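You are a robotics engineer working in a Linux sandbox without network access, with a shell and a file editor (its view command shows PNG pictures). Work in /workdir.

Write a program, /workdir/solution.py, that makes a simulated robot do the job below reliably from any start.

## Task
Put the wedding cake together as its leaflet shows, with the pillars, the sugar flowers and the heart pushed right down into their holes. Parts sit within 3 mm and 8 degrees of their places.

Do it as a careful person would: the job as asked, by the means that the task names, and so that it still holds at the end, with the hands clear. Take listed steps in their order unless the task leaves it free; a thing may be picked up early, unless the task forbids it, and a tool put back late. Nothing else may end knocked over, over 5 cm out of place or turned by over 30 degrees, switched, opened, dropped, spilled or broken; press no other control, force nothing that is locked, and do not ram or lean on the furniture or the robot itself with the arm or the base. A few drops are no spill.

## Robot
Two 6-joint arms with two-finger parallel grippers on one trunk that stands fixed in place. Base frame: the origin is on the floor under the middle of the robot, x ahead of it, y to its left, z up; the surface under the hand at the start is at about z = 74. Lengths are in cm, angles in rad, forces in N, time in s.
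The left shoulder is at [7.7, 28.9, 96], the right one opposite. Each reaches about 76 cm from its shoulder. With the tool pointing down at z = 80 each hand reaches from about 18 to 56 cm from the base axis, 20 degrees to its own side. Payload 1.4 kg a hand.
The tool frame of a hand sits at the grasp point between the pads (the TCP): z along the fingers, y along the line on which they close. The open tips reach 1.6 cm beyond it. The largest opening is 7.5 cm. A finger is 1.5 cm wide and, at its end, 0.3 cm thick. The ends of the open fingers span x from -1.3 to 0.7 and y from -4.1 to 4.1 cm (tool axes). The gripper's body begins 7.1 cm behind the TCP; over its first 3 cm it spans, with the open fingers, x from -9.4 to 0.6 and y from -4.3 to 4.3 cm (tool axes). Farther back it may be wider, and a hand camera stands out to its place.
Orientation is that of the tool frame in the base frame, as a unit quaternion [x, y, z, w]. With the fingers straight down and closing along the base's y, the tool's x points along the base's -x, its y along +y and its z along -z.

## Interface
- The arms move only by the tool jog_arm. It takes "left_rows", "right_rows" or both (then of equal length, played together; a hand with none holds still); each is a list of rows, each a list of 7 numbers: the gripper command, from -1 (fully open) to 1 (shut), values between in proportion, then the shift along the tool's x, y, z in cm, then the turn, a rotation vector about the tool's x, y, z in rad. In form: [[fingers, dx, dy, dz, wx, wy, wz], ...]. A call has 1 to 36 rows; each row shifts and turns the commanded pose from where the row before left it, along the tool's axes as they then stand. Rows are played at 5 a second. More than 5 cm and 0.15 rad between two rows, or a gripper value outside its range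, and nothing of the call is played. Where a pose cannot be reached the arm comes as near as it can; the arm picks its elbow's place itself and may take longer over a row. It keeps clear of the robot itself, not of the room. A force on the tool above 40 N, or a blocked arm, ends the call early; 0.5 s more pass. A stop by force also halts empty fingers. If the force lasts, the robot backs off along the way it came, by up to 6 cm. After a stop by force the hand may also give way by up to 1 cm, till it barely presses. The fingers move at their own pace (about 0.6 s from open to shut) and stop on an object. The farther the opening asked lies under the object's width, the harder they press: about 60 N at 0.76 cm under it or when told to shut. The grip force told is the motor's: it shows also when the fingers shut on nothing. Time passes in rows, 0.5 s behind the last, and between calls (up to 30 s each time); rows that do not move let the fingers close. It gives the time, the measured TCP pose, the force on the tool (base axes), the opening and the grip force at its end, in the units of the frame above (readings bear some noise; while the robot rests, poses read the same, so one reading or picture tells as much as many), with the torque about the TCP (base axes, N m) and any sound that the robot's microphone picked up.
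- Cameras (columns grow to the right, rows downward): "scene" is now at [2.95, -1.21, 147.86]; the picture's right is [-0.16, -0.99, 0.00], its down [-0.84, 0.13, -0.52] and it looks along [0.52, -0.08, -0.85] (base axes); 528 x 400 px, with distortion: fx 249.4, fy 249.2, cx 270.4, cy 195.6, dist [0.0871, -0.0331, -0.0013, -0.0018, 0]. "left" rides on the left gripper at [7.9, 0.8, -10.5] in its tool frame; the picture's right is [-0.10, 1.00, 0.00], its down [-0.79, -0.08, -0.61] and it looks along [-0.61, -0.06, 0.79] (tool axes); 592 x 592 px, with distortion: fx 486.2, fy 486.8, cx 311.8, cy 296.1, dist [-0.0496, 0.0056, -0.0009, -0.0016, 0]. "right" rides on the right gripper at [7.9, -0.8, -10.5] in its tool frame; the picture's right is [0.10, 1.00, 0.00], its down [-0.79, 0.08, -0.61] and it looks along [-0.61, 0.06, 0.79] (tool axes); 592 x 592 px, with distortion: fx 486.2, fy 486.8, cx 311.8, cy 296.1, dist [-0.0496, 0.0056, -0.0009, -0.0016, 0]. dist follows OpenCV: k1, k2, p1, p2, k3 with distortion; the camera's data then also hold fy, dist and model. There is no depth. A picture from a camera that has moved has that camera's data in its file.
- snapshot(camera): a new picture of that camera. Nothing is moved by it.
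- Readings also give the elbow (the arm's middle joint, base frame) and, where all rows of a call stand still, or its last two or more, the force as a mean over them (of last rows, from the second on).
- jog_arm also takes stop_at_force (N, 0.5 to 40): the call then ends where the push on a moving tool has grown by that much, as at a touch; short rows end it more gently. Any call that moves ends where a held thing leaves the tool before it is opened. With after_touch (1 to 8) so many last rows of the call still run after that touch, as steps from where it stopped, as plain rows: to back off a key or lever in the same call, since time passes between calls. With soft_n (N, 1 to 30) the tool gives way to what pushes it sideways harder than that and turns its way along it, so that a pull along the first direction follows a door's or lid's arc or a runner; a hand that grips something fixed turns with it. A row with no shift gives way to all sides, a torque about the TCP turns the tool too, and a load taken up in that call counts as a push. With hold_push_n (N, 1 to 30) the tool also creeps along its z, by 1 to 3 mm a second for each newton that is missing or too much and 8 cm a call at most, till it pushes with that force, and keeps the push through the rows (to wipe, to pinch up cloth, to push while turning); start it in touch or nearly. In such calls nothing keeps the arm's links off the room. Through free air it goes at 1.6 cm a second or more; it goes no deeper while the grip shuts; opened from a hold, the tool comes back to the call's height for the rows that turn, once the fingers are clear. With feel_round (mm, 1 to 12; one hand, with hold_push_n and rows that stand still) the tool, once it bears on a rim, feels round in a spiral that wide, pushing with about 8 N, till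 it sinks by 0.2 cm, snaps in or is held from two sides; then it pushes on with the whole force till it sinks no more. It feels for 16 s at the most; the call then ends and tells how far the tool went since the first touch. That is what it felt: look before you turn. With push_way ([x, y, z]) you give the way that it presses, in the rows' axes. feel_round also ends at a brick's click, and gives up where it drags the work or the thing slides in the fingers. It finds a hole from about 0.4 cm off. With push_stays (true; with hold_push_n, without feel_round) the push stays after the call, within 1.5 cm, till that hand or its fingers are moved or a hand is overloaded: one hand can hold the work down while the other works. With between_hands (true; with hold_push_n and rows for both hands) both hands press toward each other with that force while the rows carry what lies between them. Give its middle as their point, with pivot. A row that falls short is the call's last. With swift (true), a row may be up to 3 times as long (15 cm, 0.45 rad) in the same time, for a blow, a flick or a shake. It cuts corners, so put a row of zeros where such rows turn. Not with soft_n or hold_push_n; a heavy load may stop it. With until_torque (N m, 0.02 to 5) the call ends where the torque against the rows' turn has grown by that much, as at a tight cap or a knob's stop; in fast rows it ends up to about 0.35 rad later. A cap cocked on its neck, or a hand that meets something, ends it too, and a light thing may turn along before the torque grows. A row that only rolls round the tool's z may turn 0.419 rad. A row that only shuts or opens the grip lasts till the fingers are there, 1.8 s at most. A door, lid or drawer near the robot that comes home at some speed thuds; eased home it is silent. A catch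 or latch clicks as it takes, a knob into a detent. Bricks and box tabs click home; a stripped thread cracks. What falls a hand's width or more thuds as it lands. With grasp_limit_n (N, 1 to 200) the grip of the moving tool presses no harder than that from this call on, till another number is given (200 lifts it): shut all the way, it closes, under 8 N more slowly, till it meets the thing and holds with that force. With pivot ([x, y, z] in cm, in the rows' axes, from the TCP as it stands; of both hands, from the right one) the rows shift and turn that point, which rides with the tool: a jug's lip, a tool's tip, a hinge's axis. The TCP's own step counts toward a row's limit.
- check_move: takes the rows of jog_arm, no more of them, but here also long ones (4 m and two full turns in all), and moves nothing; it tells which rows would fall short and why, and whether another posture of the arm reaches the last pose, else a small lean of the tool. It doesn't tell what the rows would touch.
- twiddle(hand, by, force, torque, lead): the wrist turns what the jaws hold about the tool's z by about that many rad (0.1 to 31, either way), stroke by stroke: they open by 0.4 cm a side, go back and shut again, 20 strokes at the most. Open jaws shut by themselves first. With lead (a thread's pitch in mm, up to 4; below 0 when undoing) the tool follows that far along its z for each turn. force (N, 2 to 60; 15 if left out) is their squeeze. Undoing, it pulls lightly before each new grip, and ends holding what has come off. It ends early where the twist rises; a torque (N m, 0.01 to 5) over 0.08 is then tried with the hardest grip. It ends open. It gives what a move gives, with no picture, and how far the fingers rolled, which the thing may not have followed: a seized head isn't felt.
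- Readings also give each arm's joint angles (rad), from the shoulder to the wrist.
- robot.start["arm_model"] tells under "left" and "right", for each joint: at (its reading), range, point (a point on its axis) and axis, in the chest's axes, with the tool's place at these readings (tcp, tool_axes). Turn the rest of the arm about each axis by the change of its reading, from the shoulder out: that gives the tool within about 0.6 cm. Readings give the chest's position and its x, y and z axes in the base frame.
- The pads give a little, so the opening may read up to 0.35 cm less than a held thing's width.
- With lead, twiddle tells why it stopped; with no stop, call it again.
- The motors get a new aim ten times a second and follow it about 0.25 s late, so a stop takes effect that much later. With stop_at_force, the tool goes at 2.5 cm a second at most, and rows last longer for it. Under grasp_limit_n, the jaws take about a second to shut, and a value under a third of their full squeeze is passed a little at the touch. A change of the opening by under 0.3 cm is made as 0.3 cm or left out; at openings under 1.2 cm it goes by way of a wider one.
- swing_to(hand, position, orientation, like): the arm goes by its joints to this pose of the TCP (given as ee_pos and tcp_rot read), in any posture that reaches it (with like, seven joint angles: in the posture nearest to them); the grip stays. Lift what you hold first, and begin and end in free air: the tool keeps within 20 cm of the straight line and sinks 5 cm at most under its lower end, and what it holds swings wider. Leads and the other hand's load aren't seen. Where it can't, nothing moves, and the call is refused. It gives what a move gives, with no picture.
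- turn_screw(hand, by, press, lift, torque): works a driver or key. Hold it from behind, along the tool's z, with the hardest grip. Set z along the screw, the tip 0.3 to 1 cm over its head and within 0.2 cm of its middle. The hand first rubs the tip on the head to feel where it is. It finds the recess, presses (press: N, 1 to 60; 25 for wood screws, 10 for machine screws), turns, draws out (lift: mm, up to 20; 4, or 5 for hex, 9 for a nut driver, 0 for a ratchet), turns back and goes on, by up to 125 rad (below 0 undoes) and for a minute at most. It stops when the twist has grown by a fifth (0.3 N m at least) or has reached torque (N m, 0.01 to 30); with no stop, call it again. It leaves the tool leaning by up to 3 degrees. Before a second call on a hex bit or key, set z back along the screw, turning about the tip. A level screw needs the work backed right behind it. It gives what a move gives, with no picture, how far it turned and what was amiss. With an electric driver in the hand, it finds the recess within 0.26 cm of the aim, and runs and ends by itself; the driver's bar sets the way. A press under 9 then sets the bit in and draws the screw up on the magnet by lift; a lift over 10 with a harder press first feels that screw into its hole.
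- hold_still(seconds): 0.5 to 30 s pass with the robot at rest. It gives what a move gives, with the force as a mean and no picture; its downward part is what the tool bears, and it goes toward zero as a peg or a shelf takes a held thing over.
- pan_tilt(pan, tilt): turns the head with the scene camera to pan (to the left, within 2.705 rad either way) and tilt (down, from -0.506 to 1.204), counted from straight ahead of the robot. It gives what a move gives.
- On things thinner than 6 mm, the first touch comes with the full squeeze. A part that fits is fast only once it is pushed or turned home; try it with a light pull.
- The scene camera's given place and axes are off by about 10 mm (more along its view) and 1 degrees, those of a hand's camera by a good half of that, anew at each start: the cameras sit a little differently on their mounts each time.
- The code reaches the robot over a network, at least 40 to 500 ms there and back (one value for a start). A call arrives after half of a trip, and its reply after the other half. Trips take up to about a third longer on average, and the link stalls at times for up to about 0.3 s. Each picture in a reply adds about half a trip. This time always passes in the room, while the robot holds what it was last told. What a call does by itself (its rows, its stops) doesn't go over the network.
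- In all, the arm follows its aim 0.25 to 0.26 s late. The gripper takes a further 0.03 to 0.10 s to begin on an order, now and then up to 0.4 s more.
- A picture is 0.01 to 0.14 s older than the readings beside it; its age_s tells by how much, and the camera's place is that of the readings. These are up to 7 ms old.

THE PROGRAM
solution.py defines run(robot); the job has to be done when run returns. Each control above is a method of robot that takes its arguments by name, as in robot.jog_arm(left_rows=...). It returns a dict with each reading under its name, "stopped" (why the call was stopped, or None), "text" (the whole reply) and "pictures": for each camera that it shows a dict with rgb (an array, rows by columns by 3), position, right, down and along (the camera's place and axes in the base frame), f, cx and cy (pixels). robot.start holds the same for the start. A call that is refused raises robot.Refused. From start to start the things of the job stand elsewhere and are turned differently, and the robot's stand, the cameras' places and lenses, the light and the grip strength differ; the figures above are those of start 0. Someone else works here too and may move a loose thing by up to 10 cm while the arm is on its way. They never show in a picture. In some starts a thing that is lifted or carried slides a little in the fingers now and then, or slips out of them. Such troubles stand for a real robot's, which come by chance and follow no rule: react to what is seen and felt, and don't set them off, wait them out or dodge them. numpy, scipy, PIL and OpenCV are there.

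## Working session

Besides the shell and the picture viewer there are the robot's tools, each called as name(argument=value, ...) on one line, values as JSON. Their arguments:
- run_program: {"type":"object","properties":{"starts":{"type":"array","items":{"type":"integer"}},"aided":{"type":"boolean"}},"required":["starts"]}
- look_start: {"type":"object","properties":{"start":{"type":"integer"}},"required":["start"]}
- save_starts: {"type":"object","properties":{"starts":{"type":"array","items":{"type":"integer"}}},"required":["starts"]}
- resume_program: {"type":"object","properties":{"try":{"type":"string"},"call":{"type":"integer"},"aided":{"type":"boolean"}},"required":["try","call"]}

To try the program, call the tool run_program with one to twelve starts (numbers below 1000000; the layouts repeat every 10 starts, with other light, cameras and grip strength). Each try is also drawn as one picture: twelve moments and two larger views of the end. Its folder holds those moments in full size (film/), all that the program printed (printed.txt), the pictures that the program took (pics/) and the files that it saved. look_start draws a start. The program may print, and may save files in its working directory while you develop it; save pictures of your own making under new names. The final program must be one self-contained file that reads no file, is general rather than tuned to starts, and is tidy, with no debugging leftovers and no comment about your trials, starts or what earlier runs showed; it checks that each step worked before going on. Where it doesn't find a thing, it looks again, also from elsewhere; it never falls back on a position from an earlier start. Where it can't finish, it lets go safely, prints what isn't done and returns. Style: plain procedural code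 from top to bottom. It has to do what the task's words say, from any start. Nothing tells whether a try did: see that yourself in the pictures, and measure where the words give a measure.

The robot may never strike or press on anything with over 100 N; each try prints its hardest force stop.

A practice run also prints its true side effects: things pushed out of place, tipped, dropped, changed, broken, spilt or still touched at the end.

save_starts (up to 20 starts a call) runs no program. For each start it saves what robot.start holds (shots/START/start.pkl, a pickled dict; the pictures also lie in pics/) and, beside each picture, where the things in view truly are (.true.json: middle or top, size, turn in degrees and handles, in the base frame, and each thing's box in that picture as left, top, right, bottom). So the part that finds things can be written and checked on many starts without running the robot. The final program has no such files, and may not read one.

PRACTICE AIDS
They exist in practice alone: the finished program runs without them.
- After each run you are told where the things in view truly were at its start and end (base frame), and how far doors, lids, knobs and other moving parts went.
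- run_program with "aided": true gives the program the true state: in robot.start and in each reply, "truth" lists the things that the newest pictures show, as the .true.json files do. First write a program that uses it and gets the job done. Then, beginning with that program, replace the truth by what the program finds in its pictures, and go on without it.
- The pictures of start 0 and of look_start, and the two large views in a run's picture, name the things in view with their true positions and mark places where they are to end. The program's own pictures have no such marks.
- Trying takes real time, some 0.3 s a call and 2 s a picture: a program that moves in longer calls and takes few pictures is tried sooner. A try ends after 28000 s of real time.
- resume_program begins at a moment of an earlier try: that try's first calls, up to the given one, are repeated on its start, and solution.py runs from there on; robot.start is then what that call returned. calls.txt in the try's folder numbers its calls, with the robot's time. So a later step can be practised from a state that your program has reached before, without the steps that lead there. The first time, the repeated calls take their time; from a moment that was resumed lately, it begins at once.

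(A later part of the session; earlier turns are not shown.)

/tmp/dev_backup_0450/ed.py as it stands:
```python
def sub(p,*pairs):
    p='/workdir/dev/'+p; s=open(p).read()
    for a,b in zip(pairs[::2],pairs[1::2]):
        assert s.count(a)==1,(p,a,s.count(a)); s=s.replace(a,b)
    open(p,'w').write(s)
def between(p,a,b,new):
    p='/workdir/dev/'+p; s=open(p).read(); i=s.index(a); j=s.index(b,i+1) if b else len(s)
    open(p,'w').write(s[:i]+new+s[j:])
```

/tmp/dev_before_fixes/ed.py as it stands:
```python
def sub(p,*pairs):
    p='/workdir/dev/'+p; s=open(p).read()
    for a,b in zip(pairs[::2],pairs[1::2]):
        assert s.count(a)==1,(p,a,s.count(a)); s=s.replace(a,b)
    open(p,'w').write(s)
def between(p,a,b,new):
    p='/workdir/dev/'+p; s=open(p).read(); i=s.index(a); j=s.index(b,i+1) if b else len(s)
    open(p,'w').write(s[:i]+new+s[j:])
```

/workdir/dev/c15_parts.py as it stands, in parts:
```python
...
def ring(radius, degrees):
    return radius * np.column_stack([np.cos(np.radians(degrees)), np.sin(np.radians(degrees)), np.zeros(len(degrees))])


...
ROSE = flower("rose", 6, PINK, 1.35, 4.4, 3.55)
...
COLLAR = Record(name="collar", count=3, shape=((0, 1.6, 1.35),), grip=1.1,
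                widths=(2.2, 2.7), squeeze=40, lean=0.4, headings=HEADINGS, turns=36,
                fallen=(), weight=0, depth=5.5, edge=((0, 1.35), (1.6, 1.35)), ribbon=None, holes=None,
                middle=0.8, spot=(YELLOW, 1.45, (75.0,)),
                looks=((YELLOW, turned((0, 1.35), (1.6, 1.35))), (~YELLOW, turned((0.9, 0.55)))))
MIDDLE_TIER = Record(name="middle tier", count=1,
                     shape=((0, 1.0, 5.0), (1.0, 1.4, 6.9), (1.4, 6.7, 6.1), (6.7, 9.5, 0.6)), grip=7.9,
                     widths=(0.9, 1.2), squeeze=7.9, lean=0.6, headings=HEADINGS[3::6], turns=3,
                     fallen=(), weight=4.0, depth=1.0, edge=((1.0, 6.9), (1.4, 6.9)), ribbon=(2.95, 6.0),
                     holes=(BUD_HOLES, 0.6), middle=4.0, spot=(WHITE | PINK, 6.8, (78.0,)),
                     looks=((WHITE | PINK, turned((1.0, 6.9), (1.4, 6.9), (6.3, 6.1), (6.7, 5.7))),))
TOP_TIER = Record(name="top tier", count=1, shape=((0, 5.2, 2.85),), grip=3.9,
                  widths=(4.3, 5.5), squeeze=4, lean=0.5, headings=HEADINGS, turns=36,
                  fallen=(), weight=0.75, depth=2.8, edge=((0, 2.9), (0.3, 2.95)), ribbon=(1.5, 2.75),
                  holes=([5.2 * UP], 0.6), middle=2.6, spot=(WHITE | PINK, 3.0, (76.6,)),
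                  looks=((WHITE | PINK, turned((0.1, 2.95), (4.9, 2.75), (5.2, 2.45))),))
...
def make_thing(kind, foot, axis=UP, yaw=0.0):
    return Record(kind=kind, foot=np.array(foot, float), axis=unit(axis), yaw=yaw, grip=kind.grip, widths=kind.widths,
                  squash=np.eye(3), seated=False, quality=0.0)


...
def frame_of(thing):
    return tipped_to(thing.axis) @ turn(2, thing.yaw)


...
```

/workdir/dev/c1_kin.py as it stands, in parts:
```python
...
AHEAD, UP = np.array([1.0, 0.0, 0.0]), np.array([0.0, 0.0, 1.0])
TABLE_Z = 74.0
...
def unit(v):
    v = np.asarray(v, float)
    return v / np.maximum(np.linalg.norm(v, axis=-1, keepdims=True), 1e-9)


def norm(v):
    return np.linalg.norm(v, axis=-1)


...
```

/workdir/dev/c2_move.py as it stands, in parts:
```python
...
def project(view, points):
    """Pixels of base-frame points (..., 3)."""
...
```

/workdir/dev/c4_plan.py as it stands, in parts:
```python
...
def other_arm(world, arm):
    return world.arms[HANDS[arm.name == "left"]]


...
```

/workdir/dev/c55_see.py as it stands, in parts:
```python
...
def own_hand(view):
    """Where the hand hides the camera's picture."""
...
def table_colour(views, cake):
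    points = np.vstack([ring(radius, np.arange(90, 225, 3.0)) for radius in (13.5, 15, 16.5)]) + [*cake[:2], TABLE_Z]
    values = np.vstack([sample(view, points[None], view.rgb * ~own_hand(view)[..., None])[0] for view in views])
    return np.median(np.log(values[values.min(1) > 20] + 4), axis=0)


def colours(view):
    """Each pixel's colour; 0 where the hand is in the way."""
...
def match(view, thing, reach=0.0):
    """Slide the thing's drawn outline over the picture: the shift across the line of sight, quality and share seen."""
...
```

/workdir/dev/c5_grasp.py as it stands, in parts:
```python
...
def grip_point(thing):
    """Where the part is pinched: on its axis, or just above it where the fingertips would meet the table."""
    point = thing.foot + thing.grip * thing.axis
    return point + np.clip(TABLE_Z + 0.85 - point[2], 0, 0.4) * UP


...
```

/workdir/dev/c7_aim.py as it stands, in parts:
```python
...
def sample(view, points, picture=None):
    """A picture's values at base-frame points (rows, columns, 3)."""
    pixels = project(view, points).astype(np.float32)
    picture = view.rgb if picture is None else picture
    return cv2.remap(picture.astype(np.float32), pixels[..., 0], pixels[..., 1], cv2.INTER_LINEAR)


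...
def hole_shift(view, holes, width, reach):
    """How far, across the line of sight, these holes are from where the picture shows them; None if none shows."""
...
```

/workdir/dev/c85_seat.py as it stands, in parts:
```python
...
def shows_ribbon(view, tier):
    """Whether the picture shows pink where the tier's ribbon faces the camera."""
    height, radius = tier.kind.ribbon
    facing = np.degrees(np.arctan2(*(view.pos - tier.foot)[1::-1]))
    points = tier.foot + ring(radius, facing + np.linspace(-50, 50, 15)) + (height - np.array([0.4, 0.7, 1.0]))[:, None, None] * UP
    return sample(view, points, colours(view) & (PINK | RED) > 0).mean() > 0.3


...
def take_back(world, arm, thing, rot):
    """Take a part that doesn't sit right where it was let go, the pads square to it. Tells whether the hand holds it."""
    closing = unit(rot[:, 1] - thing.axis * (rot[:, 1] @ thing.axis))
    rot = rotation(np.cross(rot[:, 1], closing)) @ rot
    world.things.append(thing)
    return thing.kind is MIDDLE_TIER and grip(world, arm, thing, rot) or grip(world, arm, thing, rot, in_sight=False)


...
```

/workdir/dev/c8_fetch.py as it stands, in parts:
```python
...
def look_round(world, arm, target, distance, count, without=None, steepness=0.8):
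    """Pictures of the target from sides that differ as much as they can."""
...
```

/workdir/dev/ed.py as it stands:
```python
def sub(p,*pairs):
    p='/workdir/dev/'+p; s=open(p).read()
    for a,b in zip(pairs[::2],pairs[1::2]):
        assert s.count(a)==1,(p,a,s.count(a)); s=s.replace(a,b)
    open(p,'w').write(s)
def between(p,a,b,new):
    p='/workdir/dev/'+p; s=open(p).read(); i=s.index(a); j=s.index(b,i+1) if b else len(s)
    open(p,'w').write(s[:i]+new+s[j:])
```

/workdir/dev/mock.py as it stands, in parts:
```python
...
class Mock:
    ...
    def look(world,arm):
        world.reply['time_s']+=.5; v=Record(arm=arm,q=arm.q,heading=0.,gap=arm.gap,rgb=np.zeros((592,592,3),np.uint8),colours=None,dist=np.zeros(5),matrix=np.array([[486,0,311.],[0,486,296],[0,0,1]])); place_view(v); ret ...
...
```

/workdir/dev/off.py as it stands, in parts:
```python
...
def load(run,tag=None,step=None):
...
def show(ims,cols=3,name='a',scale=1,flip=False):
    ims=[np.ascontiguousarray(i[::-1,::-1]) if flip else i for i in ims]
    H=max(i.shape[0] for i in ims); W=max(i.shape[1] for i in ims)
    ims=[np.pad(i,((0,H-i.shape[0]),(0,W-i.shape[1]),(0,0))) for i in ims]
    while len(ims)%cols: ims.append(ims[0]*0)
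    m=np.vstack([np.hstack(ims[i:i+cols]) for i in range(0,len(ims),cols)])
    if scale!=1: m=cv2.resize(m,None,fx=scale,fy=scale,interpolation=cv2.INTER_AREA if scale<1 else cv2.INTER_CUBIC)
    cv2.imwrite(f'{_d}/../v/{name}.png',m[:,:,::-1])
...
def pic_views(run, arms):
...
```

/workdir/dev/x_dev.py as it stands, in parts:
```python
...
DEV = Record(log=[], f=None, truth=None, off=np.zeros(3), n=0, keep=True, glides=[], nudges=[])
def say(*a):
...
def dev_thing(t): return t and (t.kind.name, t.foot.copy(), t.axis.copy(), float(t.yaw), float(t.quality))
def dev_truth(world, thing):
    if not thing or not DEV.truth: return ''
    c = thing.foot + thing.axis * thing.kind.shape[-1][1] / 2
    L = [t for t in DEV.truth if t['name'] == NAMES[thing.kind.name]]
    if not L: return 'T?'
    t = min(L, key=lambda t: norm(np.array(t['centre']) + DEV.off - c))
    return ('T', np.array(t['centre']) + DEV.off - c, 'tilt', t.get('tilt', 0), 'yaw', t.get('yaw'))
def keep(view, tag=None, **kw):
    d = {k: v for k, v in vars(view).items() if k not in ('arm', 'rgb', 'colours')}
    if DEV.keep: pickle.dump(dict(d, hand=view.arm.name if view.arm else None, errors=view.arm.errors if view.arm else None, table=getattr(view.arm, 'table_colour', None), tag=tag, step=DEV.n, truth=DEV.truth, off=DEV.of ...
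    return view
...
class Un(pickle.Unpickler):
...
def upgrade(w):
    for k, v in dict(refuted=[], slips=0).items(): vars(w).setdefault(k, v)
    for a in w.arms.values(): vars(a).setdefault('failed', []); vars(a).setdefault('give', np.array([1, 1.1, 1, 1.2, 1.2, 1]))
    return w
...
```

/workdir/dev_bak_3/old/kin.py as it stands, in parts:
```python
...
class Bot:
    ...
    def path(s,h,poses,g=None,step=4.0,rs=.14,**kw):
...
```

```bash
cd /workdir; cat dev/c3_cal.py; cat dev/c15_parts.py
```

```text
# ---------------------------------------------------------------- calibrating on the bottom tier

CAKE_TOP, PILLAR_TOP, MIDDLE_TOP, DOWEL_TOP, SUMMIT = 82.2, 87.7, 93.4, 96.2, 98.6

# The bottom tier's holes: six for roses, three for pillars, one for the large rose.
CAKE_HOLES = np.vstack([ring(8.1, [30, 90, 150, 210, 270, 330]), ring(4.6, [0, 120, 240]), [[0, 0, 0]]])
HOLE_WIDTHS = np.array([0.6] * 6 + [1.7] * 3 + [0.6])


def cake_holes(cake):
    return CAKE_HOLES @ turn(2, cake[2]).T + [cake[0], cake[1], CAKE_TOP]


def dark_spots(view):
    """Round dark spots on an even, lighter ground: column, row and area of each."""
    grey = cv2.GaussianBlur(view.rgb.astype(np.float32).mean(2), (0, 0), 0.8)
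    ground = cv2.morphologyEx(grey, cv2.MORPH_CLOSE, np.ones((75, 75), np.uint8))
    count, labels, stats, _ = cv2.connectedComponentsWithStats((grey < 0.62 * ground).astype(np.uint8))
    spots = []
    for i in range(1, count):
        x, y, w, h, area = stats[i]
        if area < 15 or max(w, h) > 85 or area < 0.5 * w * h or min(x, y) < 6 \
                or x + w > grey.shape[1] - 6 or y + h > grey.shape[0] - 6:
            continue
        box = np.s_[y - 6:y + h + 6, x - 6:x + w + 6]
        spot = (labels[box] == i).astype(np.uint8)
        near = cv2.dilate(spot, np.ones((7, 7), np.uint8))
        around = grey[box][cv2.dilate(spot, np.ones((13, 13), np.uint8)) > near]
        level = np.median(around)
        if around.min() < 0.72 * level or level < 45 or grey[box][spot > 0].min() > 0.45 * level:
            continue
        weight = np.clip((0.85 - grey[box] / level) / 0.4, 0, 1) * near
        rows, columns = np.mgrid[box]
        spots.append([(columns * weight).sum() / weight.sum(), (rows * weight).sum() / weight.sum(), weight.sum()])
    return np.array(spots).reshape(-1, 3)


def holes_on_level(view, z):
    """The dark spots taken as holes in a level top at height z: pixels, places and widths."""
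    spots = dark_spots(view)
    if not len(spots):
        return np.zeros((0, 2)), np.zeros((0, 3)), np.zeros(0)
    places = on_level(view, spots[:, :2], z)
    depth = (places - view.pos) @ view.rot[:, 2]
    area = spots[:, 2] * np.abs(depth) ** 3 / abs(view.pos[2] - z) / view.matrix[0, 0] ** 2
    return spots[:, :2], places, 2 * np.sqrt(area / np.pi)


def match_holes(view, cake):
    """Pair the picture's holes with the bottom tier's, which may seem shifted. Gives pixels and hole numbers."""
    pixels, places, widths = holes_on_level(view, CAKE_TOP)
    unlike = 99 * (np.abs(np.log(widths[:, None] / HOLE_WIDTHS)) > 0.4)
    offsets = places[:, None] - cake_holes(cake)
    best, pairs = 0, (pixels[:0], np.zeros(0, int))
    for shift in offsets[norm(offsets) + unlike < 12]:
        misses = norm(offsets - shift) + unlike
        good = misses.min(1) < 1.55
        score = (2 - misses.min(1)[good]).sum()
        if score > best:
            best, pairs = score, (pixels[good], misses.argmin(1)[good])
    return pairs


def find_fingertips(views):
    """The two open fingertips, as the dark points that stay put from picture to picture."""
    grey = np.percentile([view.rgb.mean(2) for view in views], 93, axis=0).astype(np.float32)
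    level = 0.28 * np.median(grey[150:200, 200:420]) + 0.72 * np.percentile(grey[300:420], 10)
    fine = cv2.resize(grey[150:350], None, fx=4, fy=4)
    _, labels, stats, _ = cv2.connectedComponentsWithStats((fine < level).astype(np.uint8))
    tips = []
    for i in 1 + np.argsort(-stats[1:, 4])[:2]:
        rows, columns = np.nonzero(labels[:, 400:2000] == i)
        if len(rows):
            tips.append([(columns[rows < rows.min() + 12].mean() + 400.5) / 4 - 0.5, rows.min() / 4 + 149.5])
    tips = np.array(sorted(tips))
    if len(tips) < 2 or not 220 < tips[1, 0] - tips[0, 0] < 350 or abs(tips[1, 1] - tips[0, 1]) > 45:
        return None
    return straighten(views[0], tips)[:, :2]


def calibrate(world):
    """Fit both arms' errors and the cake's place to all sights of the cake's holes so far."""
    arms = [arm for arm in world.arms.values() if arm.sights]
    data = []
    for arm in arms:
        q, heading = (np.array([getattr(sight, key) for sight in arm.sights]) for key in ("q", "heading"))
        which = np.concatenate([np.full(len(sight.holes), i) for i, sight in enumerate(arm.sights)])
        data.append((q, heading, gravity_torque(arm, q), which, np.concatenate([s.holes for s in arm.sights]),
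                     np.vstack([sight.rays for sight in arm.sights])))

    def misses(values):
        out = [values[3:], (values[:3] - world.cake_guess) / [4, 4, 0.2]]
        holes = cake_holes(values[:3])
        for arm, part, (q, heading, torque, which, index, rays) in zip(arms, values[3:].reshape(len(arms), -1), data):
            set_errors(arm, part * ERROR_SIZE)
            pos, rot = true_pose(arm, q, heading, torque)
            local = (np.einsum("nji,nj->ni", rot[which], holes[index] - pos[which]) - arm.cam_pos) @ arm.cam_rot
            out.append(486 * (local[:, :2] / local[:, 2:] - rays).ravel())
            if arm.tips is not None:
                local = (FINGERTIP * [[1, -1, 1], [1, 1, 1]] - arm.cam_pos) @ arm.cam_rot
                out.append(900 * (local[:, :2] / local[:, 2:] - arm.tips).ravel())
        return np.concatenate(out)

    first = np.concatenate([world.cake] + [arm.errors / ERROR_SIZE for arm in arms])
    fit = least_squares(misses, first, loss="soft_l1", f_scale=2.5, max_nfev=25)
    world.cake = fit.x[:3]
    left = misses(fit.x)[len(first):]
    take_readings(world, world.reply)
    return float(np.percentile(np.abs(left), 95))


def add_sight(world, view):
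    """Keep the picture's holes for calibration if they are enough, with two of the wide ones, to be told apart."""
    pixels, index = match_holes(view, world.cake)
    if len(set(index)) == len(index) >= 5 and (HOLE_WIDTHS[index] > 1).sum() >= 2:
        view.arm.sights.append(Record(q=view.q, heading=view.heading, holes=index,
                                      rays=straighten(view, pixels)[:, :2]))


# ---------------------------------------------------------------- the parts

GREEN, BLUE, WHITE, WOOD, LEAF, YELLOW, PINK, RED, DARK = 2 ** np.arange(9)
PINCH = np.array([-0.15, 0.0, 1.0])  # the point between the pads at which parts are held
TIPS = np.array([-0.3, 0.0, 1.6])  # the end of the shut fingers


def ring(radius, degrees):
    return radius * np.column_stack([np.cos(np.radians(degrees)), np.sin(np.radians(degrees)), np.zeros(len(degrees))])


def turned(*profile):
    """Points on a body of revolution, from its (height, radius) pairs."""
    return np.vstack([ring(radius, np.arange(0, 360, 22.5)) + height * UP for height, radius in profile])


STEM = ((0, 0.15), (0.12, 0.25), (1.4, 0.25))
BUD_HOLES = ring(4.5, [60, 300, 180]) + 6.7 * UP


def flower(name, count, colour, radius, height, grip):
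    head = turned(*[(2.3 + (height - 2.3) * h, radius * r) for h, r in
                    ((0, 0.4), (0.18, 0.78), (0.42, 1), (0.68, 0.95), (0.88, 0.68), (1, 0.3))])
    return Record(name=name, count=count, shape=((0, 2.4, 0.25), (2.4, height, radius)), grip=grip,
                  widths=(1.3 * radius, 2 * radius), squeeze=40, lean=0.5, headings=HEADINGS, turns=36,
                  fallen=((-UP, 0.02),), weight=0, depth=2.4, edge=STEM, ribbon=None, holes=None, middle=(2.3 + height) / 2,
                  spot=(colour | LEAF, radius, (75.2, 76.2, 77.4, 78.2)),
                  looks=((colour, head), (WHITE, turned((0, 0.25), (2.0, 0.25))),
                         (LEAF, turned((2.15, 0.3), (2.45, 0.55 * radius)))))


# shape: cylinders (from, to, radius) above the foot. grip: the height at which it is gripped.
# fallen: an axis that it may have when it has fallen over, and how unlikely that is.
# widths: the least and most that it measures there. lean, headings: how the hand best leans on it, from which sides.
# turns: in how many turns about its axis it looks the same. depth: how far it goes into or over its place.
# edge: the profile (height, radius) of its lower end. ribbon: the same of a tier's ribbon's upper edge.
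# holes: the places and the width of the holes in its top.
# spot: the colour, radius and levels at which its `middle` is searched. looks: convex pieces and their colours.
LARGE_ROSE = flower("large rose", 1, RED, 2.05, 5.4, 3.9)
ROSE = flower("rose", 6, PINK, 1.35, 4.4, 3.55)
BUD = flower("rosebud", 3, YELLOW, 1.15, 4.1, 3.45)
HEART_EDGE = ((0.3, 2.4), (1.75, 3.85), (2.05, 4.55), (1.75, 5.3), (1.0, 5.55))
HEART = Record(name="heart", count=1, shape=((0, 2.6, 0.3), (2.6, 5.6, 2.1)), grip=4.6,
               widths=(0.7, 4.1), squeeze=30, lean=0.55, headings=HEADINGS[::9], turns=2,
               fallen=((AHEAD, 0.2),), weight=0, depth=1.6, edge=STEM, ribbon=None, holes=None,
               middle=4.2, spot=(YELLOW, 1.2, (74.8, 79.8)),
               looks=((YELLOW, np.array([(x, side * y, z) for y, z in HEART_EDGE for x in (-0.35, 0.35) for side in (-1, 1)])),
                      (YELLOW, turned((1.6, 0.55), (2.5, 0.55)))))
PILLAR = Record(name="pillar", count=3, shape=((0, 12.5, 0.8),), grip=9.0,
                widths=(1.3, 1.6), squeeze=40, lean=0.3, headings=HEADINGS, turns=36,
                fallen=((AHEAD, 0.1),), weight=0, depth=7.0, edge=((0, 0.52), (0.6, 0.8), (3.5, 0.8)), ribbon=None,
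                holes=([12.5 * UP], 1.05), middle=8.0, spot=(WHITE, 0.8, (74.8, 82.5)), looks=((WHITE, turned((3.0, 0.8), (12.5, 0.8))),))
COLLAR = Record(name="collar", count=3, shape=((0, 1.6, 1.35),), grip=1.1,
                widths=(2.2, 2.7), squeeze=40, lean=0.4, headings=HEADINGS, turns=36,
                fallen=(), weight=0, depth=5.5, edge=((0, 1.35), (1.6, 1.35)), ribbon=None, holes=None,
                middle=0.8, spot=(YELLOW, 1.45, (75.0,)),
                looks=((YELLOW, turned((0, 1.35), (1.6, 1.35))), (~YELLOW, turned((0.9, 0.55)))))
MIDDLE_TIER = Record(name="middle tier", count=1,
                     shape=((0, 1.0, 5.0), (1.0, 1.4, 6.9), (1.4, 6.7, 6.1), (6.7, 9.5, 0.6)), grip=7.9,
                     widths=(0.9, 1.2), squeeze=7.9, lean=0.6, headings=HEADINGS[3::6], turns=3,
                     fallen=(), weight=4.0, depth=1.0, edge=((1.0, 6.9), (1.4, 6.9)), ribbon=(2.95, 6.0),
                     holes=(BUD_HOLES, 0.6), middle=4.0, spot=(WHITE | PINK, 6.8, (78.0,)),
                     looks=((WHITE | PINK, turned((1.0, 6.9), (1.4, 6.9), (6.3, 6.1), (6.7, 5.7))),))
TOP_TIER = Record(name="top tier", count=1, shape=((0, 5.2, 2.85),), grip=3.9,
                  widths=(4.3, 5.5), squeeze=4, lean=0.5, headings=HEADINGS, turns=36,
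                  fallen=(), weight=0.75, depth=2.8, edge=((0, 2.9), (0.3, 2.95)), ribbon=(1.5, 2.75),
                  holes=([5.2 * UP], 0.6), middle=2.6, spot=(WHITE | PINK, 3.0, (76.6,)),
                  looks=((WHITE | PINK, turned((0.1, 2.95), (4.9, 2.75), (5.2, 2.45))),))
FLOWERS = (LARGE_ROSE, ROSE, BUD)
TIERS = (MIDDLE_TIER, TOP_TIER)  # these are soft, and narrower along the closing line while they are gripped
KINDS = (*TIERS, PILLAR, HEART, COLLAR, *FLOWERS)


def make_thing(kind, foot, axis=UP, yaw=0.0):
    return Record(kind=kind, foot=np.array(foot, float), axis=unit(axis), yaw=yaw, grip=kind.grip, widths=kind.widths,
                  squash=np.eye(3), seated=False, quality=0.0)


def middle_of(thing):
    return thing.foot + thing.kind.middle * thing.axis


def tipped_to(axis):
    """The least rotation that takes the vertical to this axis."""
    hinge = np.array([-axis[1], axis[0], 0.0])
    return rotation((unit(hinge) if norm(hinge) > 1e-6 else np.array([1.0, 0, 0])) * np.arctan2(norm(hinge), axis[2]))


def frame_of(thing):
    return tipped_to(thing.axis) @ turn(2, thing.yaw)


def held(arm):
    """The arm's load, which is known in the tool frame, as a thing in the base frame."""
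    frame = arm.rot @ arm.load.frame
    spoke = frame[:, 0] @ tipped_to(frame[:, 2])
    thing = make_thing(arm.load.kind, arm.pos + arm.rot @ arm.load.foot, frame[:, 2], np.arctan2(spoke[1], spoke[0]))
    if thing.kind in TIERS:
        thing.squash -= np.clip(1 - (arm.gap + 0.03) / thing.kind.widths[1], 0, 0.25) * np.outer(arm.rot[:, 1], arm.rot[:, 1])
    return thing
```

```bash
cd /workdir; dev/o <<'E'
r='072_start96'
w=Record(**Un(open('runs/'+r+'/w0.pkl','rb')).load()[0]); upgrade(w)
V=pic_views(r,w.arms)
print(len(V),[ (v.file[-14:-4]) for v in V[:30]])
R=[v for v in V[:27] if v.arm.name=='right'][-12:]
points = np.vstack([ring(radius, np.arange(90, 225, 3.0)) for radius in (13.5, 15, 16.5)]) + [*w.cake[:2], TABLE_Z]
ims=[]
for v in R:
    im=np.ascontiguousarray(v.rgb.copy())
    for p in project(v,points): 
        if np.abs(p).max()<2000: cv2.circle(im,tuple(np.int32(p)),2,(255,0,0),-1)
    ims.append(im)
show(ims,4,scale=.45)
E
```

```text
386 ['s/008_left', 's/010_left', 's/013_left', 's/015_left', 's/017_left', 's/020_left', 's/022_left', 's/025_left', 's/027_left', 's/030_left', 's/032_left', 's/035_left', 's/037_left', '/041_right', '/044_right', '/046_right', '/049_right', '/051_right', '/054_right', '/056_right', '/059_right', '/061_right', '/064_right', '/066_right', '/069_right', '/071_right', '/074_right', '/077_right', '/079_right', '/082_right']
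```

View /workdir/v/a.png

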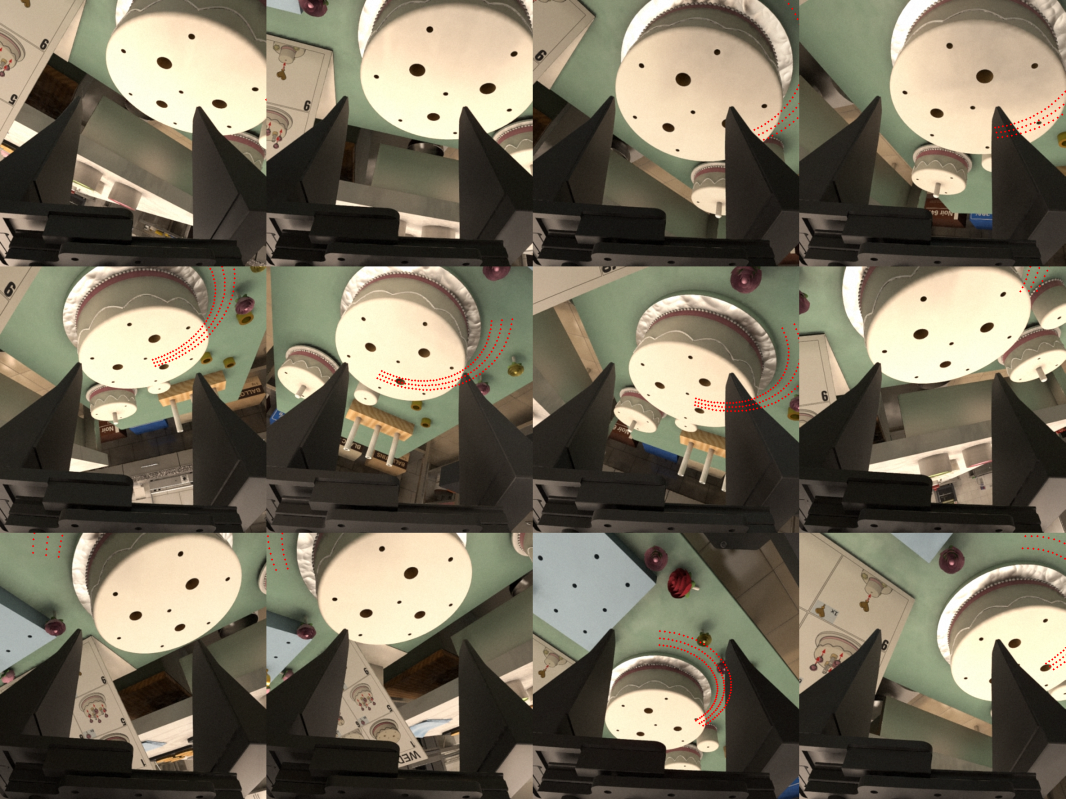

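```bash
cd /workdir; python3 - <<'E'
exec(open('/workdir/dev/ed.py').read())
between('c55_see.py','def table_colour(views, cake):','def colours(view):','''def table_colour(views, cake):
    """How this camera shows the green table, from the side of the cake that faces it."""
    values = []
    for view in views:
        facing = np.degrees(np.arctan2(*(view.pos[:2] - cake[:2])[::-1]))
        points = np.vstack([ring(radius, facing + np.arange(-100, 101, 3.0)) for radius in (13.5, 15, 16.5, 18)])
        values += list(sample(view, points[None] + [*cake[:2], TABLE_Z], view.rgb * ~own_hand(view)[..., None])[0])
    logs = np.log(np.array([value for value in values if value.min() > 20]) + 4)
    redness = logs[:, 0] - logs[:, 1]
    return np.median(logs[redness < np.percentile(redness, 20) + 0.08], axis=0)


''')
E
sed -n 18,45p dev/c55_see.py; dev/o <<'E'
import glob
for r in sorted(glob.glob('runs/07[12]_*')):
    try: w=Record(**Un(open(r+'/w0.pkl','rb')).load()[0])
    except Exception as e: continue
    upgrade(w)
    import json
    V=[]
    G=_g.glob
    _g.glob=lambda p: sorted(G(p))[:40]
    V=pic_views(r[5:],w.arms); _g.glob=G
    out=[]
    for a in w.arms.values():
        vs=[v for v in V if v.arm is a and any(norm(v.q-s.q)<.02 for s in a.sights)]
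        for t in (a.table_colour,table_colour(vs,w.cake)): out.append(np.array([t[0]-t[1],t[2]-t[1],t[1]]))
        out.append(len(vs))
    print(r,*out)
E
```

```text
        cv2.fillConvexPoly(mask, cv2.convexHull(np.int32(project(view, view.tool_pos + points @ view.tool_rot.T))), 1)
    return cv2.dilate(mask, np.ones((5, 5), np.uint8)) > 0


def table_colour(views, cake):
    """How this camera shows the green table, from the side of the cake that faces it."""
    values = []
    for view in views:
        facing = np.degrees(np.arctan2(*(view.pos[:2] - cake[:2])[::-1]))
        points = np.vstack([ring(radius, facing + np.arange(-100, 101, 3.0)) for radius in (13.5, 15, 16.5, 18)])
        values += list(sample(view, points[None] + [*cake[:2], TABLE_Z], view.rgb * ~own_hand(view)[..., None])[0])
    logs = np.log(np.array([value for value in values if value.min() > 20]) + 4)
    redness = logs[:, 0] - logs[:, 1]
    return np.median(logs[redness < np.percentile(redness, 20) + 0.08], axis=0)


def colours(view):
    """Each pixel's colour; 0 where the hand is in the way."""
    if view.colours is None:
        logs = np.log(cv2.GaussianBlur(view.rgb, (0, 0), 0.7) + np.float32(4)) - np.float32(view.arm.table_colour)
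        red, green, blue = logs[..., :1], logs[..., 1:2], logs[..., 2:]
        unlike = (red - green - PALETTE[:, 1]) ** 2 + (blue - green - PALETTE[:, 2]) ** 2
        unlike[(red[..., 0] > 0.42) | (view.rgb[..., 0] > 248), :3] = 9
        view.colours = PALETTE[unlike.argmin(-1), 0].astype(np.uint16)
        view.colours[logs.max(-1) < -1.8] = DARK
        view.colours[own_hand(view)] = 0
    return view.colours

runs/071_start104 [-0.06 -0.22  4.97] [-0.05 -0.21  5.03] 12 [-0.09 -0.17  5.08] [-0.09 -0.17  5.05] 12
runs/071_start90 [-0.03 -0.27  4.76] [-0.04 -0.27  4.79] 12 [-0.03 -0.24  4.85] [-0.03 -0.25  4.85] 12
runs/071_start91 [-0.04 -0.24  4.95] [-0.03 -0.23  5.  ] 12 [-0.06 -0.21  5.12] [-0.08 -0.2   5.05] 12
runs/071_start92 [-0.06 -0.22  4.78] [-0.06 -0.22  4.83] 12 [-0.05 -0.21  4.79] [-0.04 -0.2   4.77] 12
runs/071_start95 [-0.09 -0.17  4.98] [-0.09 -0.17  5.04] 12 [-0.1  -0.16  4.99] [-0.09 -0.15  4.97] 10
runs/072_start93 [-0.06 -0.22  4.82] [-0.06 -0.21  4.85] 12 [-0.1  -0.19  4.81] [-0.1  -0.19  4.79] 12
runs/072_start96 [-0.04 -0.25  4.69] [-0.04 -0.25  4.77] 12 [ 0.12 -0.15  5.28] [-0.08 -0.22  5.  ] 12
runs/072_start97 [-0.1  -0.21  4.99] [-0.09 -0.19  5.08] 12 [-0.12 -0.21  4.71] [-0.11 -0.2   4.7 ] 12
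runs/072_start98 [-0.05 -0.23  4.66] [-0.05 -0.22  4.71] 12 [-0.11 -0.19  4.42] [-0.11 -0.18  4.41] 12
runs/072_start99 [-0.05 -0.21  4.74] [-0.06 -0.21  4.8 ] 12 [-0.08 -0.22  4.84] [-0.07 -0.22  4.82] 12
```

```bash
cd /workdir; sed -n 1,75p dev/c7_aim.py; W=200 dev/st 072_start93 13 'nudge|glide' 80 | tail -32
```

```text
# ---------------------------------------------------------------- measuring a held part

def sample(view, points, picture=None):
    """A picture's values at base-frame points (rows, columns, 3)."""
    pixels = project(view, points).astype(np.float32)
    picture = view.rgb if picture is None else picture
    return cv2.remap(picture.astype(np.float32), pixels[..., 0], pixels[..., 1], cv2.INTER_LINEAR)


def find_hole(view, hole, width, reach):
    """Where, on its level, a dark round hole shows near the place where it is expected; None if it doesn't."""
    step = width / 30
    reach *= norm(hole - view.pos) / max(view.pos[2] - hole[2], 1.0)
    span = step * np.arange(-int(reach / step) - 26, int(reach / step) + 27)
    points = hole + np.stack([*np.meshgrid(span, span), np.zeros((len(span), len(span)))], -1)
    grey = sample(view, points).mean(2)
    radius = np.hypot(*np.mgrid[-24:25, -24:25])
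    inside, outside = (np.float32(m / m.sum()) for m in (radius < 15, (radius > 15) & (radius < 23)))
    contrast = cv2.filter2D(np.log(grey + 10), -1, outside - inside)
    rays = unit(points - view.pos)
    aside = norm(np.cross(rays, hole - view.pos)) * norm(hole - view.pos) / max(view.pos[2] - hole[2], 1.0) / reach
    best = np.unravel_index(np.where(aside < 1, contrast * (1 - 0.3 * aside ** 2), 0).argmax(), grey.shape)
    if contrast[best] < 0.25 or grey[norm(points - points[best]) < 0.6 * width].min() == 0:
        return None
    weight = np.maximum(contrast - 0.8 * contrast[best], 0) * (norm(points - points[best]) < width / 2)
    return (points * weight[..., None]).sum((0, 1)) / weight.sum()


def hole_shift(view, holes, width, reach):
    """How far, across the line of sight, these holes are from where the picture shows them; None if none shows."""
    shifts = []
    for hole in holes:
        seen = find_hole(view, hole, width, reach) if view.pos[2] > hole[2] + 2.5 else None
        if seen is not None:
            ray = unit(seen - view.pos)
            shifts.append(hole - seen - ray * ((hole - seen) @ ray))
    if not shifts:
        return None
    typical = min(shifts, key=lambda shift: norm(shifts - shift).sum() + 0.5 * norm(shift))
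    return np.mean([shift for shift in shifts if norm(shift - typical) < 0.25], 0)


def tier_shift(view, tier):
    """How far the middle tier is from its supposed place, going by the holes in its top, if they show."""
    spokes = BUD_HOLES @ frame_of(tier).T
    error = hole_shift(view, tier.foot + spokes, 0.6, 1.2)
    if error is None:
        return np.zeros(3)
    seen = [(spoke, find_hole(view, tier.foot + spoke - error, 0.6, 0.45)) for spoke in spokes]
    seen = [(spoke, unit(hole - view.pos)) for spoke, hole in seen if hole is not None]
    if len(seen) < 2:
        return -error
    spokes, rays = map(np.array, zip(*seen))

    def misses(x):
        holes = tier.foot + x[:3] + spokes @ turn(2, x[3]).T
        return np.append(np.cross(rays, holes - view.pos) / 0.03, x / [0.4, 0.4, 0.4, 0.03])

    shift = least_squares(misses, np.append(-error, 0)).x[:3]
    return -error + np.clip(shift + error, -0.5, 0.5)


def seen_from(thing, view):
    """The view with its camera's pose given in the thing's own frame."""
    frame = frame_of(thing)
    return Record(**dict(vars(view), pos=(view.pos - thing.foot) @ frame, rot=frame.T @ view.rot))


def tier_turn(tier, views):
    """By how much the middle tier is turned from its supposed yaw, going by the holes in its top; None if none shows."""
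    seen, total = [], 0
    for view in views:
        _, places, widths = holes_on_level(seen_from(tier, view), BUD_HOLES[0, 2])
    sight r [-.21 .12 -.17] 0.41 moved [.02 -.03 -.25] tip [-.19 .06 2.00] axis [-.27 .02 .96]
  watch ([.97 -.02 -.24] 31.55 2.00) t 1308.60
    swag (0.20 3.18) yaw -117.44 cake -0.11 
    sight r [-.02 -.03 -.06] 0.40 moved [-.03 -.54 -.17] tip [-.54 -.46 1.98] axis [-.23 .01 .97]
   aim 0 miss [-.22 -.35 .12] twist [.00 -.03 -.05] doubt 0.07 
    turn -1.70 yaw -121.76 
    swag (-0.00 3.04) yaw -120.06 cake -0.11 
    sight r [-.02 -.03 -.06] 0.40 moved [-.00 .04 -.02] tip [-.41 -.16 1.94] axis [-.27 .02 .96]
  watch ([-.11 .97 -.21] 25.69 2.18) t 1319.70
    swag (-0.64 3.62) yaw -120.68 cake -0.11 
    sight r [-.08 -.01 .01] 0.40 moved [-.01 -.00 .03] tip [-.46 -.12 1.87] axis [-.28 .04 .96]
   aim 1 miss [-.15 -.01 .01] twist [.01 .02 .01] doubt 0.05 
    turn -0.44 yaw -120.90 
    swag (-0.50 3.82) yaw -120.96 cake -0.11 
    sight r [-.08 -.01 .01] 0.41 moved [-.08 -.01 .00] tip [-.44 -.06 1.52] axis [-.28 .04 .96]
   aim 2 miss [-.09 .03 .00] twist [.01 .02 .01] doubt 0.06 
   sink 0.00 0.06 -0.07 [-2.20 .70 -5.70]
   sunk [-.17 .12 -.59] [-.01 .01 -.00] [-2.20 .70 -5.70] 0.96 
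    swag (-0.05 3.95) yaw -120.81 cake -0.11 
    sight r [-.08 -.01 .01] 0.40 moved [-.02 .00 .04] tip [-.64 .12 -.12] axis [-.26 .02 .97]
   check 0.58 [-.10 .06 .00] [-.02 .01 -.00]
   preload [-.53 .01 -.93] [-.02 .02 -.01] [4.30 -3.70 .80] 0.96 
   caged [-.02 -.20 -.71] [-.04 .03 -.01] [1.20 .00 .60] 1.45 
   (level [-.02 -.02 1.00]) [1.50 .10 -.42] [-.01 .02 -.00] [.50 -.40 1.00] 1.45 
  TRY 0 [-.76 .45 -.21] IN 1.45 t 1333.90
  holes (None None None)
  SITS None 
  holes ([.60 -.25 .03] [.42 -.19 .09] [.63 -.01 .12])
  SITS [-.55 .15 -.08] 
  holes ([.18 -.24 .24] [.14 -.01 .15] [.41 -.02 .28])
  SITS [-.24 .09 -.22] 
RESULT 13 middle tier True
```

```bash
cd /workdir; cat > /tmp/t13.py <<'E'
import glob
def offs(w,v,t):
    holes, width = t.foot + t.kind.holes[0] @ frame_of(t).T, t.kind.holes[1]
    errors = [hole_shift(v, [hole], width, 1.2) for hole in holes]
    if any(e is None for e in errors): return 'none%d'%sum(e is None for e in errors)
    fits=[match(v,o,1.2) for o in w.things if o.seated and o.kind in (ROSE,COLLAR)]
    A=[s for s,q,sh in fits if q>.45 and sh>.9]
    ray=unit(t.foot+6.7*UP-v.pos)
    if not A: return 'noanchor'
    off=-np.mean(errors,0)-np.median(A,0)+.25*UP; off-=ray*(off@ray)
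    return '%.2f(n%d p%.2f r%.1f)'%(norm(off),len(A),np.ptp(errors,axis=0).max(),ray[2])
for r in sorted(glob.glob('runs/0[67]*')):
    if not os.path.exists(r+'/w13.pkl') or not os.path.exists(r+'/log.pkl'): continue
    try: w=Record(**Un(open(r+'/w13.pkl','rb')).load()[0])
    except Exception as e: continue
    V=load(r[5:],'sits',13)
    print(r[5:],*[offs(w,v,th(v.thing)) for v in V])
E
time dev/o < /tmp/t13.py
```

```text
065_start76 none3 0.04(n1 p0.18 r-0.4)
065_start77 none3 noanchor
065_start78 0.11(n3 p0.16 r-0.2)
065_start84 none3 none1 0.20(n1 p0.10 r-0.4)
066_start80 none3 none1 noanchor
066_start81 none3 none1 0.04(n1 p0.14 r-0.4)
066_start82 none2 0.04(n2 p0.11 r-0.4)
066_start83 none3 noanchor
066_start85 none3 noanchor
066_start86 none3 noanchor noanchor 1.01(n1 p0.67 r-0.5) noanchor noanchor 1.04(n2 p0.77 r-0.4) none3 0.87(n2 p0.89 r-0.4) 0.93(n1 p0.75 r-0.5) 0.83(n1 p0.64 r-0.4) noanchor 0.91(n1 p0.84 r-0.4) 0.93(n1 p0.82 r-0.4) none3 0.08(n2 p0.37 r-0.4)
066_start87 none3 noanchor
066_start88 none3 noanchor
066_start89 none3 0.03(n1 p0.11 r-0.4)
066_start94 none3 noanchor 0.76(n1 p0.41 r-0.4) noanchor noanchor 0.78(n1 p0.46 r-0.5) noanchor
068_start50 none3 noanchor
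068_start51 none2 noanchor noanchor noanchor noanchor noanchor noanchor
068_start52 none3 noanchor
068_start53 none3 noanchor
068_start54 none1 noanchor
068_start55 none2 noanchor
068_start56 none3 noanchor
068_start59 noanchor
069_start50 noanchor
069_start51 noanchor
069_start53 none3 noanchor
069_start54 none3 noanchor
069_start56 noanchor
069_start57 none3 noanchor
071_start104 none3 0.03(n2 p0.14 r-0.7)
071_start90 0.04(n2 p0.14 r-0.7)
071_start91 0.12(n1 p0.15 r-0.7)
071_start92 none3 0.02(n2 p0.13 r-0.7)
071_start95 none2 0.08(n1 p0.10 r-0.7)
072_start93 none3 0.60(n1 p0.25 r-0.7) 0.49(n1 p0.27 r-0.7)
072_start97 none3 0.42(n1 p0.57 r-0.7) 0.33(n1 p0.33 r-0.5) 0.38(n2 p0.78 r-0.7) 0.35(n1 p0.62 r-0.7) 0.48(n1 p0.67 r-0.7) 0.42(n2 p0.47 r-0.7) none2 0.43(n2 p0.66 r-0.7) 0.35(n3 p0.46 r-0.7) 0.54(n2 p0.80 r-0.7) 0.14(n2 p0.43 r-0.6) 0.37(n3 p0.80 r-0.8) 0.36(n2 p0.49 r-0.7) none3 0.42(n3 p0.46 r-0.7) 0.28(n3 p0.82 r-0.7) 0.36(n2 p0.85 r-0.7) 0.27(n1 p0.63 r-0.7) 0.34(n2 p0.80 r-0.7) 0.36(n2 p0.41 r-0.6) none3 0.42(n2 p0.83 r-0.7) 0.50(n3 p0.58 r-0.7) 0.67(n1 p0.98 r-0.7) 0.24(n2 p0.56 r-0.7) none1 0.54(n2 p1.03 r-0.6)
072_start98 none3 0.65(n2 p0.14 r-0.7) 0.69(n2 p0.19 r-0.7) 0.70(n1 p0.27 r-0.7) 0.48(n1 p0.15 r-0.6) 0.55(n2 p0.16 r-0.7) 0.57(n1 p0.16 r-0.7) none3 0.07(n2 p0.14 r-0.7)
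072_start99 none3 0.14(n1 p0.15 r-0.7)
real	0m18.332s
user	0m15.599s
sys	0m2.105s
```

```bash
cd /workdir; python3 - <<'E'
exec(open('/workdir/dev/ed.py').read())
between('c85_seat.py','def shows_in_place(view, thing, slack):','def take_back(','''def view_error(world, view):
    """How far from their places the roses and collars on the bottom tier seem to be in this picture."""
    fits = [match(view, thing, 1.2) for thing in world.things if thing.seated and thing.kind in (ROSE, COLLAR)]
    return np.median([shift for shift, quality, share in fits if quality > 0.45 and share > 0.9] or [0 * UP], 0)


def shows_in_place(world, view, thing, slack):
    """Whether the picture shows the part upright in its place, at most so much too high."""
    if thing.kind.holes:
        holes, width = thing.foot + thing.kind.holes[0] @ frame_of(thing).T, thing.kind.holes[1]
        errors = [hole_shift(view, [hole], width, 1.2) for hole in holes]
        shown = all(error is not None for error in errors) and np.ptp(errors, axis=0).max() < 0.35
        say('  holes', errors)  #D
        shift = -np.mean(errors, 0) if shown else 0 * UP
    else:
        shift, quality, _ = match(view, thing, 1.2)
        say('  quality', quality, _)  #D
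        shown = quality > 0.25
    keep(view, 'sits', thing=dev_thing(thing)); say('  SITS', shift if shown else None, dev_truth(DEV, thing))  #D
    if shown and thing.kind is MIDDLE_TIER:
        off = shift - view_error(world, view) + 0.25 * UP  # its top lies that much lower than is reckoned
        say('  anchored', off, norm(np.cross(off, unit(holes.mean(0) - view.pos))))  #D
        return norm(np.cross(off, unit(holes.mean(0) - view.pos))) < 0.32
    if shown and thing.kind is TOP_TIER:
        shown = shows_ribbon(view, make_thing(TOP_TIER, thing.foot + shift))
    return shown and shift[2] < slack and norm(shift) < 0.9


def sits(world, arm, thing):
    """Whether the part is seen to be down in its place: by the other hand's camera, or else from further sides."""
    watcher = other_arm(world, arm)
    if world.watching and world.view_shift is not None:
        view = look(world, watcher)
        view.pos = view.pos + world.view_shift
        if shows_in_place(world, view, thing, 0.3):
            return True
    arm.grip, steepness = -1.0, 0.7 if thing.kind is MIDDLE_TIER else 0.4
    return any(shows_in_place(world, view, thing, 0.4) for eye in (watcher, arm, watcher)
               for view in look_round(world, eye, grip_point(thing), 20 + thing.kind.spot[1], 2, thing, steepness))


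''')
E
grep -h "pinch [0-9]" runs/06[5-9]*/log.txt runs/07*/log.txt | awk '{print}' | sort -t/ -k2 -n | awk '{$1="";print}' | tail -70; echo; grep -h "pinch [0-9]" runs/06[5-9]*/log.txt runs/07*/log.txt | wc -l
```

```text
 1.03/6.7 1.00/5.2 1.00/4.8 1.00/4.2 1.00/4.3
 1.20/6.7 hangs
 1.40/6.7 hangs
 1.01/6.8 1.01/5.5 0.98/5.2 0.98/5.4 0.98/5.5
 1.21/6.9 hangs
 1.32/6.9 hangs
 1.08/7.0 hangs
 1.14/7.0 hangs
 1.35/7.0 hangs
 0.99/7.1 0.90/33.3
 0.00/7.2 0.00/7.2 0.00/7.2 0.00/7.4 0.00/7.4
 1.20/7.2 hangs
 1.05/7.6 hangs
 1.13/7.6 hangs
 1.14/7.8 hangs
 1.15/7.9 hangs
 1.15/8.1 hangs
 0.90/8.2 0.87/7.0 0.87/6.4 0.87/6.5 0.87/6.7
 0.93/8.3 0.87/6.3 0.87/5.1 0.87/4.9 0.87/4.9
 1.16/8.3 hangs
 1.35/8.3 hangs
 1.20/8.5 hangs
 0.95/8.8 0.89/5.5 0.89/5.8 0.89/4.8 0.89/5.2
 1.14/8.8 hangs
 1.22/9.0 hangs
 0.99/9.1 0.93/5.9 0.93/6.0 0.93/5.4 0.93/6.1
 1.05/9.1 1.02/7.3 1.02/7.4 1.02/7.6 1.02/7.5
 1.32/9.4 hangs
 0.96/9.7 0.90/6.0 0.90/5.4 0.90/5.0 0.90/4.9
 1.20/9.7 hangs
 1.20/9.9 hangs
 0.92/10.0 0.86/6.0 0.86/5.7 0.86/6.2 0.86/6.2
 0.96/10.3 0.90/7.1 0.87/6.1 0.87/5.8 0.87/5.6
 1.19/10.4 hangs
 0.87/10.5 0.81/6.3 0.81/5.4 0.81/5.8 0.81/6.0
 1.20/10.6 hangs
 1.20/10.7 hangs
 0.93/11.0 0.84/6.9 0.84/7.2 0.84/6.0 0.84/6.9
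 0.93/11.0 0.87/6.9 0.84/5.7 0.84/5.9 0.84/6.2
 1.20/11.6 hangs
 1.20/12.2 hangs
 1.19/15.3 hangs
 1.19/17.4 hangs
 0.90/18.2 0.84/7.0 0.87/6.3 0.87/6.8 0.87/7.4
 0.90/18.8 0.87/8.5 0.87/8.9 0.87/8.9 0.87/8.6
 1.19/19.0 hangs
 1.19/19.1 hangs
 1.19/19.3 hangs
 1.18/19.6 hangs
 1.19/19.9 hangs
 1.20/19.9 hangs
 1.20/20.0 hangs
 1.19/20.1 hangs
 1.19/20.1 hangs
 1.19/20.2 hangs
 1.19/20.2 hangs
 1.19/20.3 hangs
 1.20/20.4 hangs
 0.87/23.0
 0.87/23.3
 0.00/24.7
 0.90/26.8 0.75/20.1
 0.84/28.1
 0.90/29.4 0.78/24.5
 0.81/29.6
 0.00/32.7
 0.81/34.8
 0.81/37.4
 0.00/42.0
 0.00/43.5

170
```

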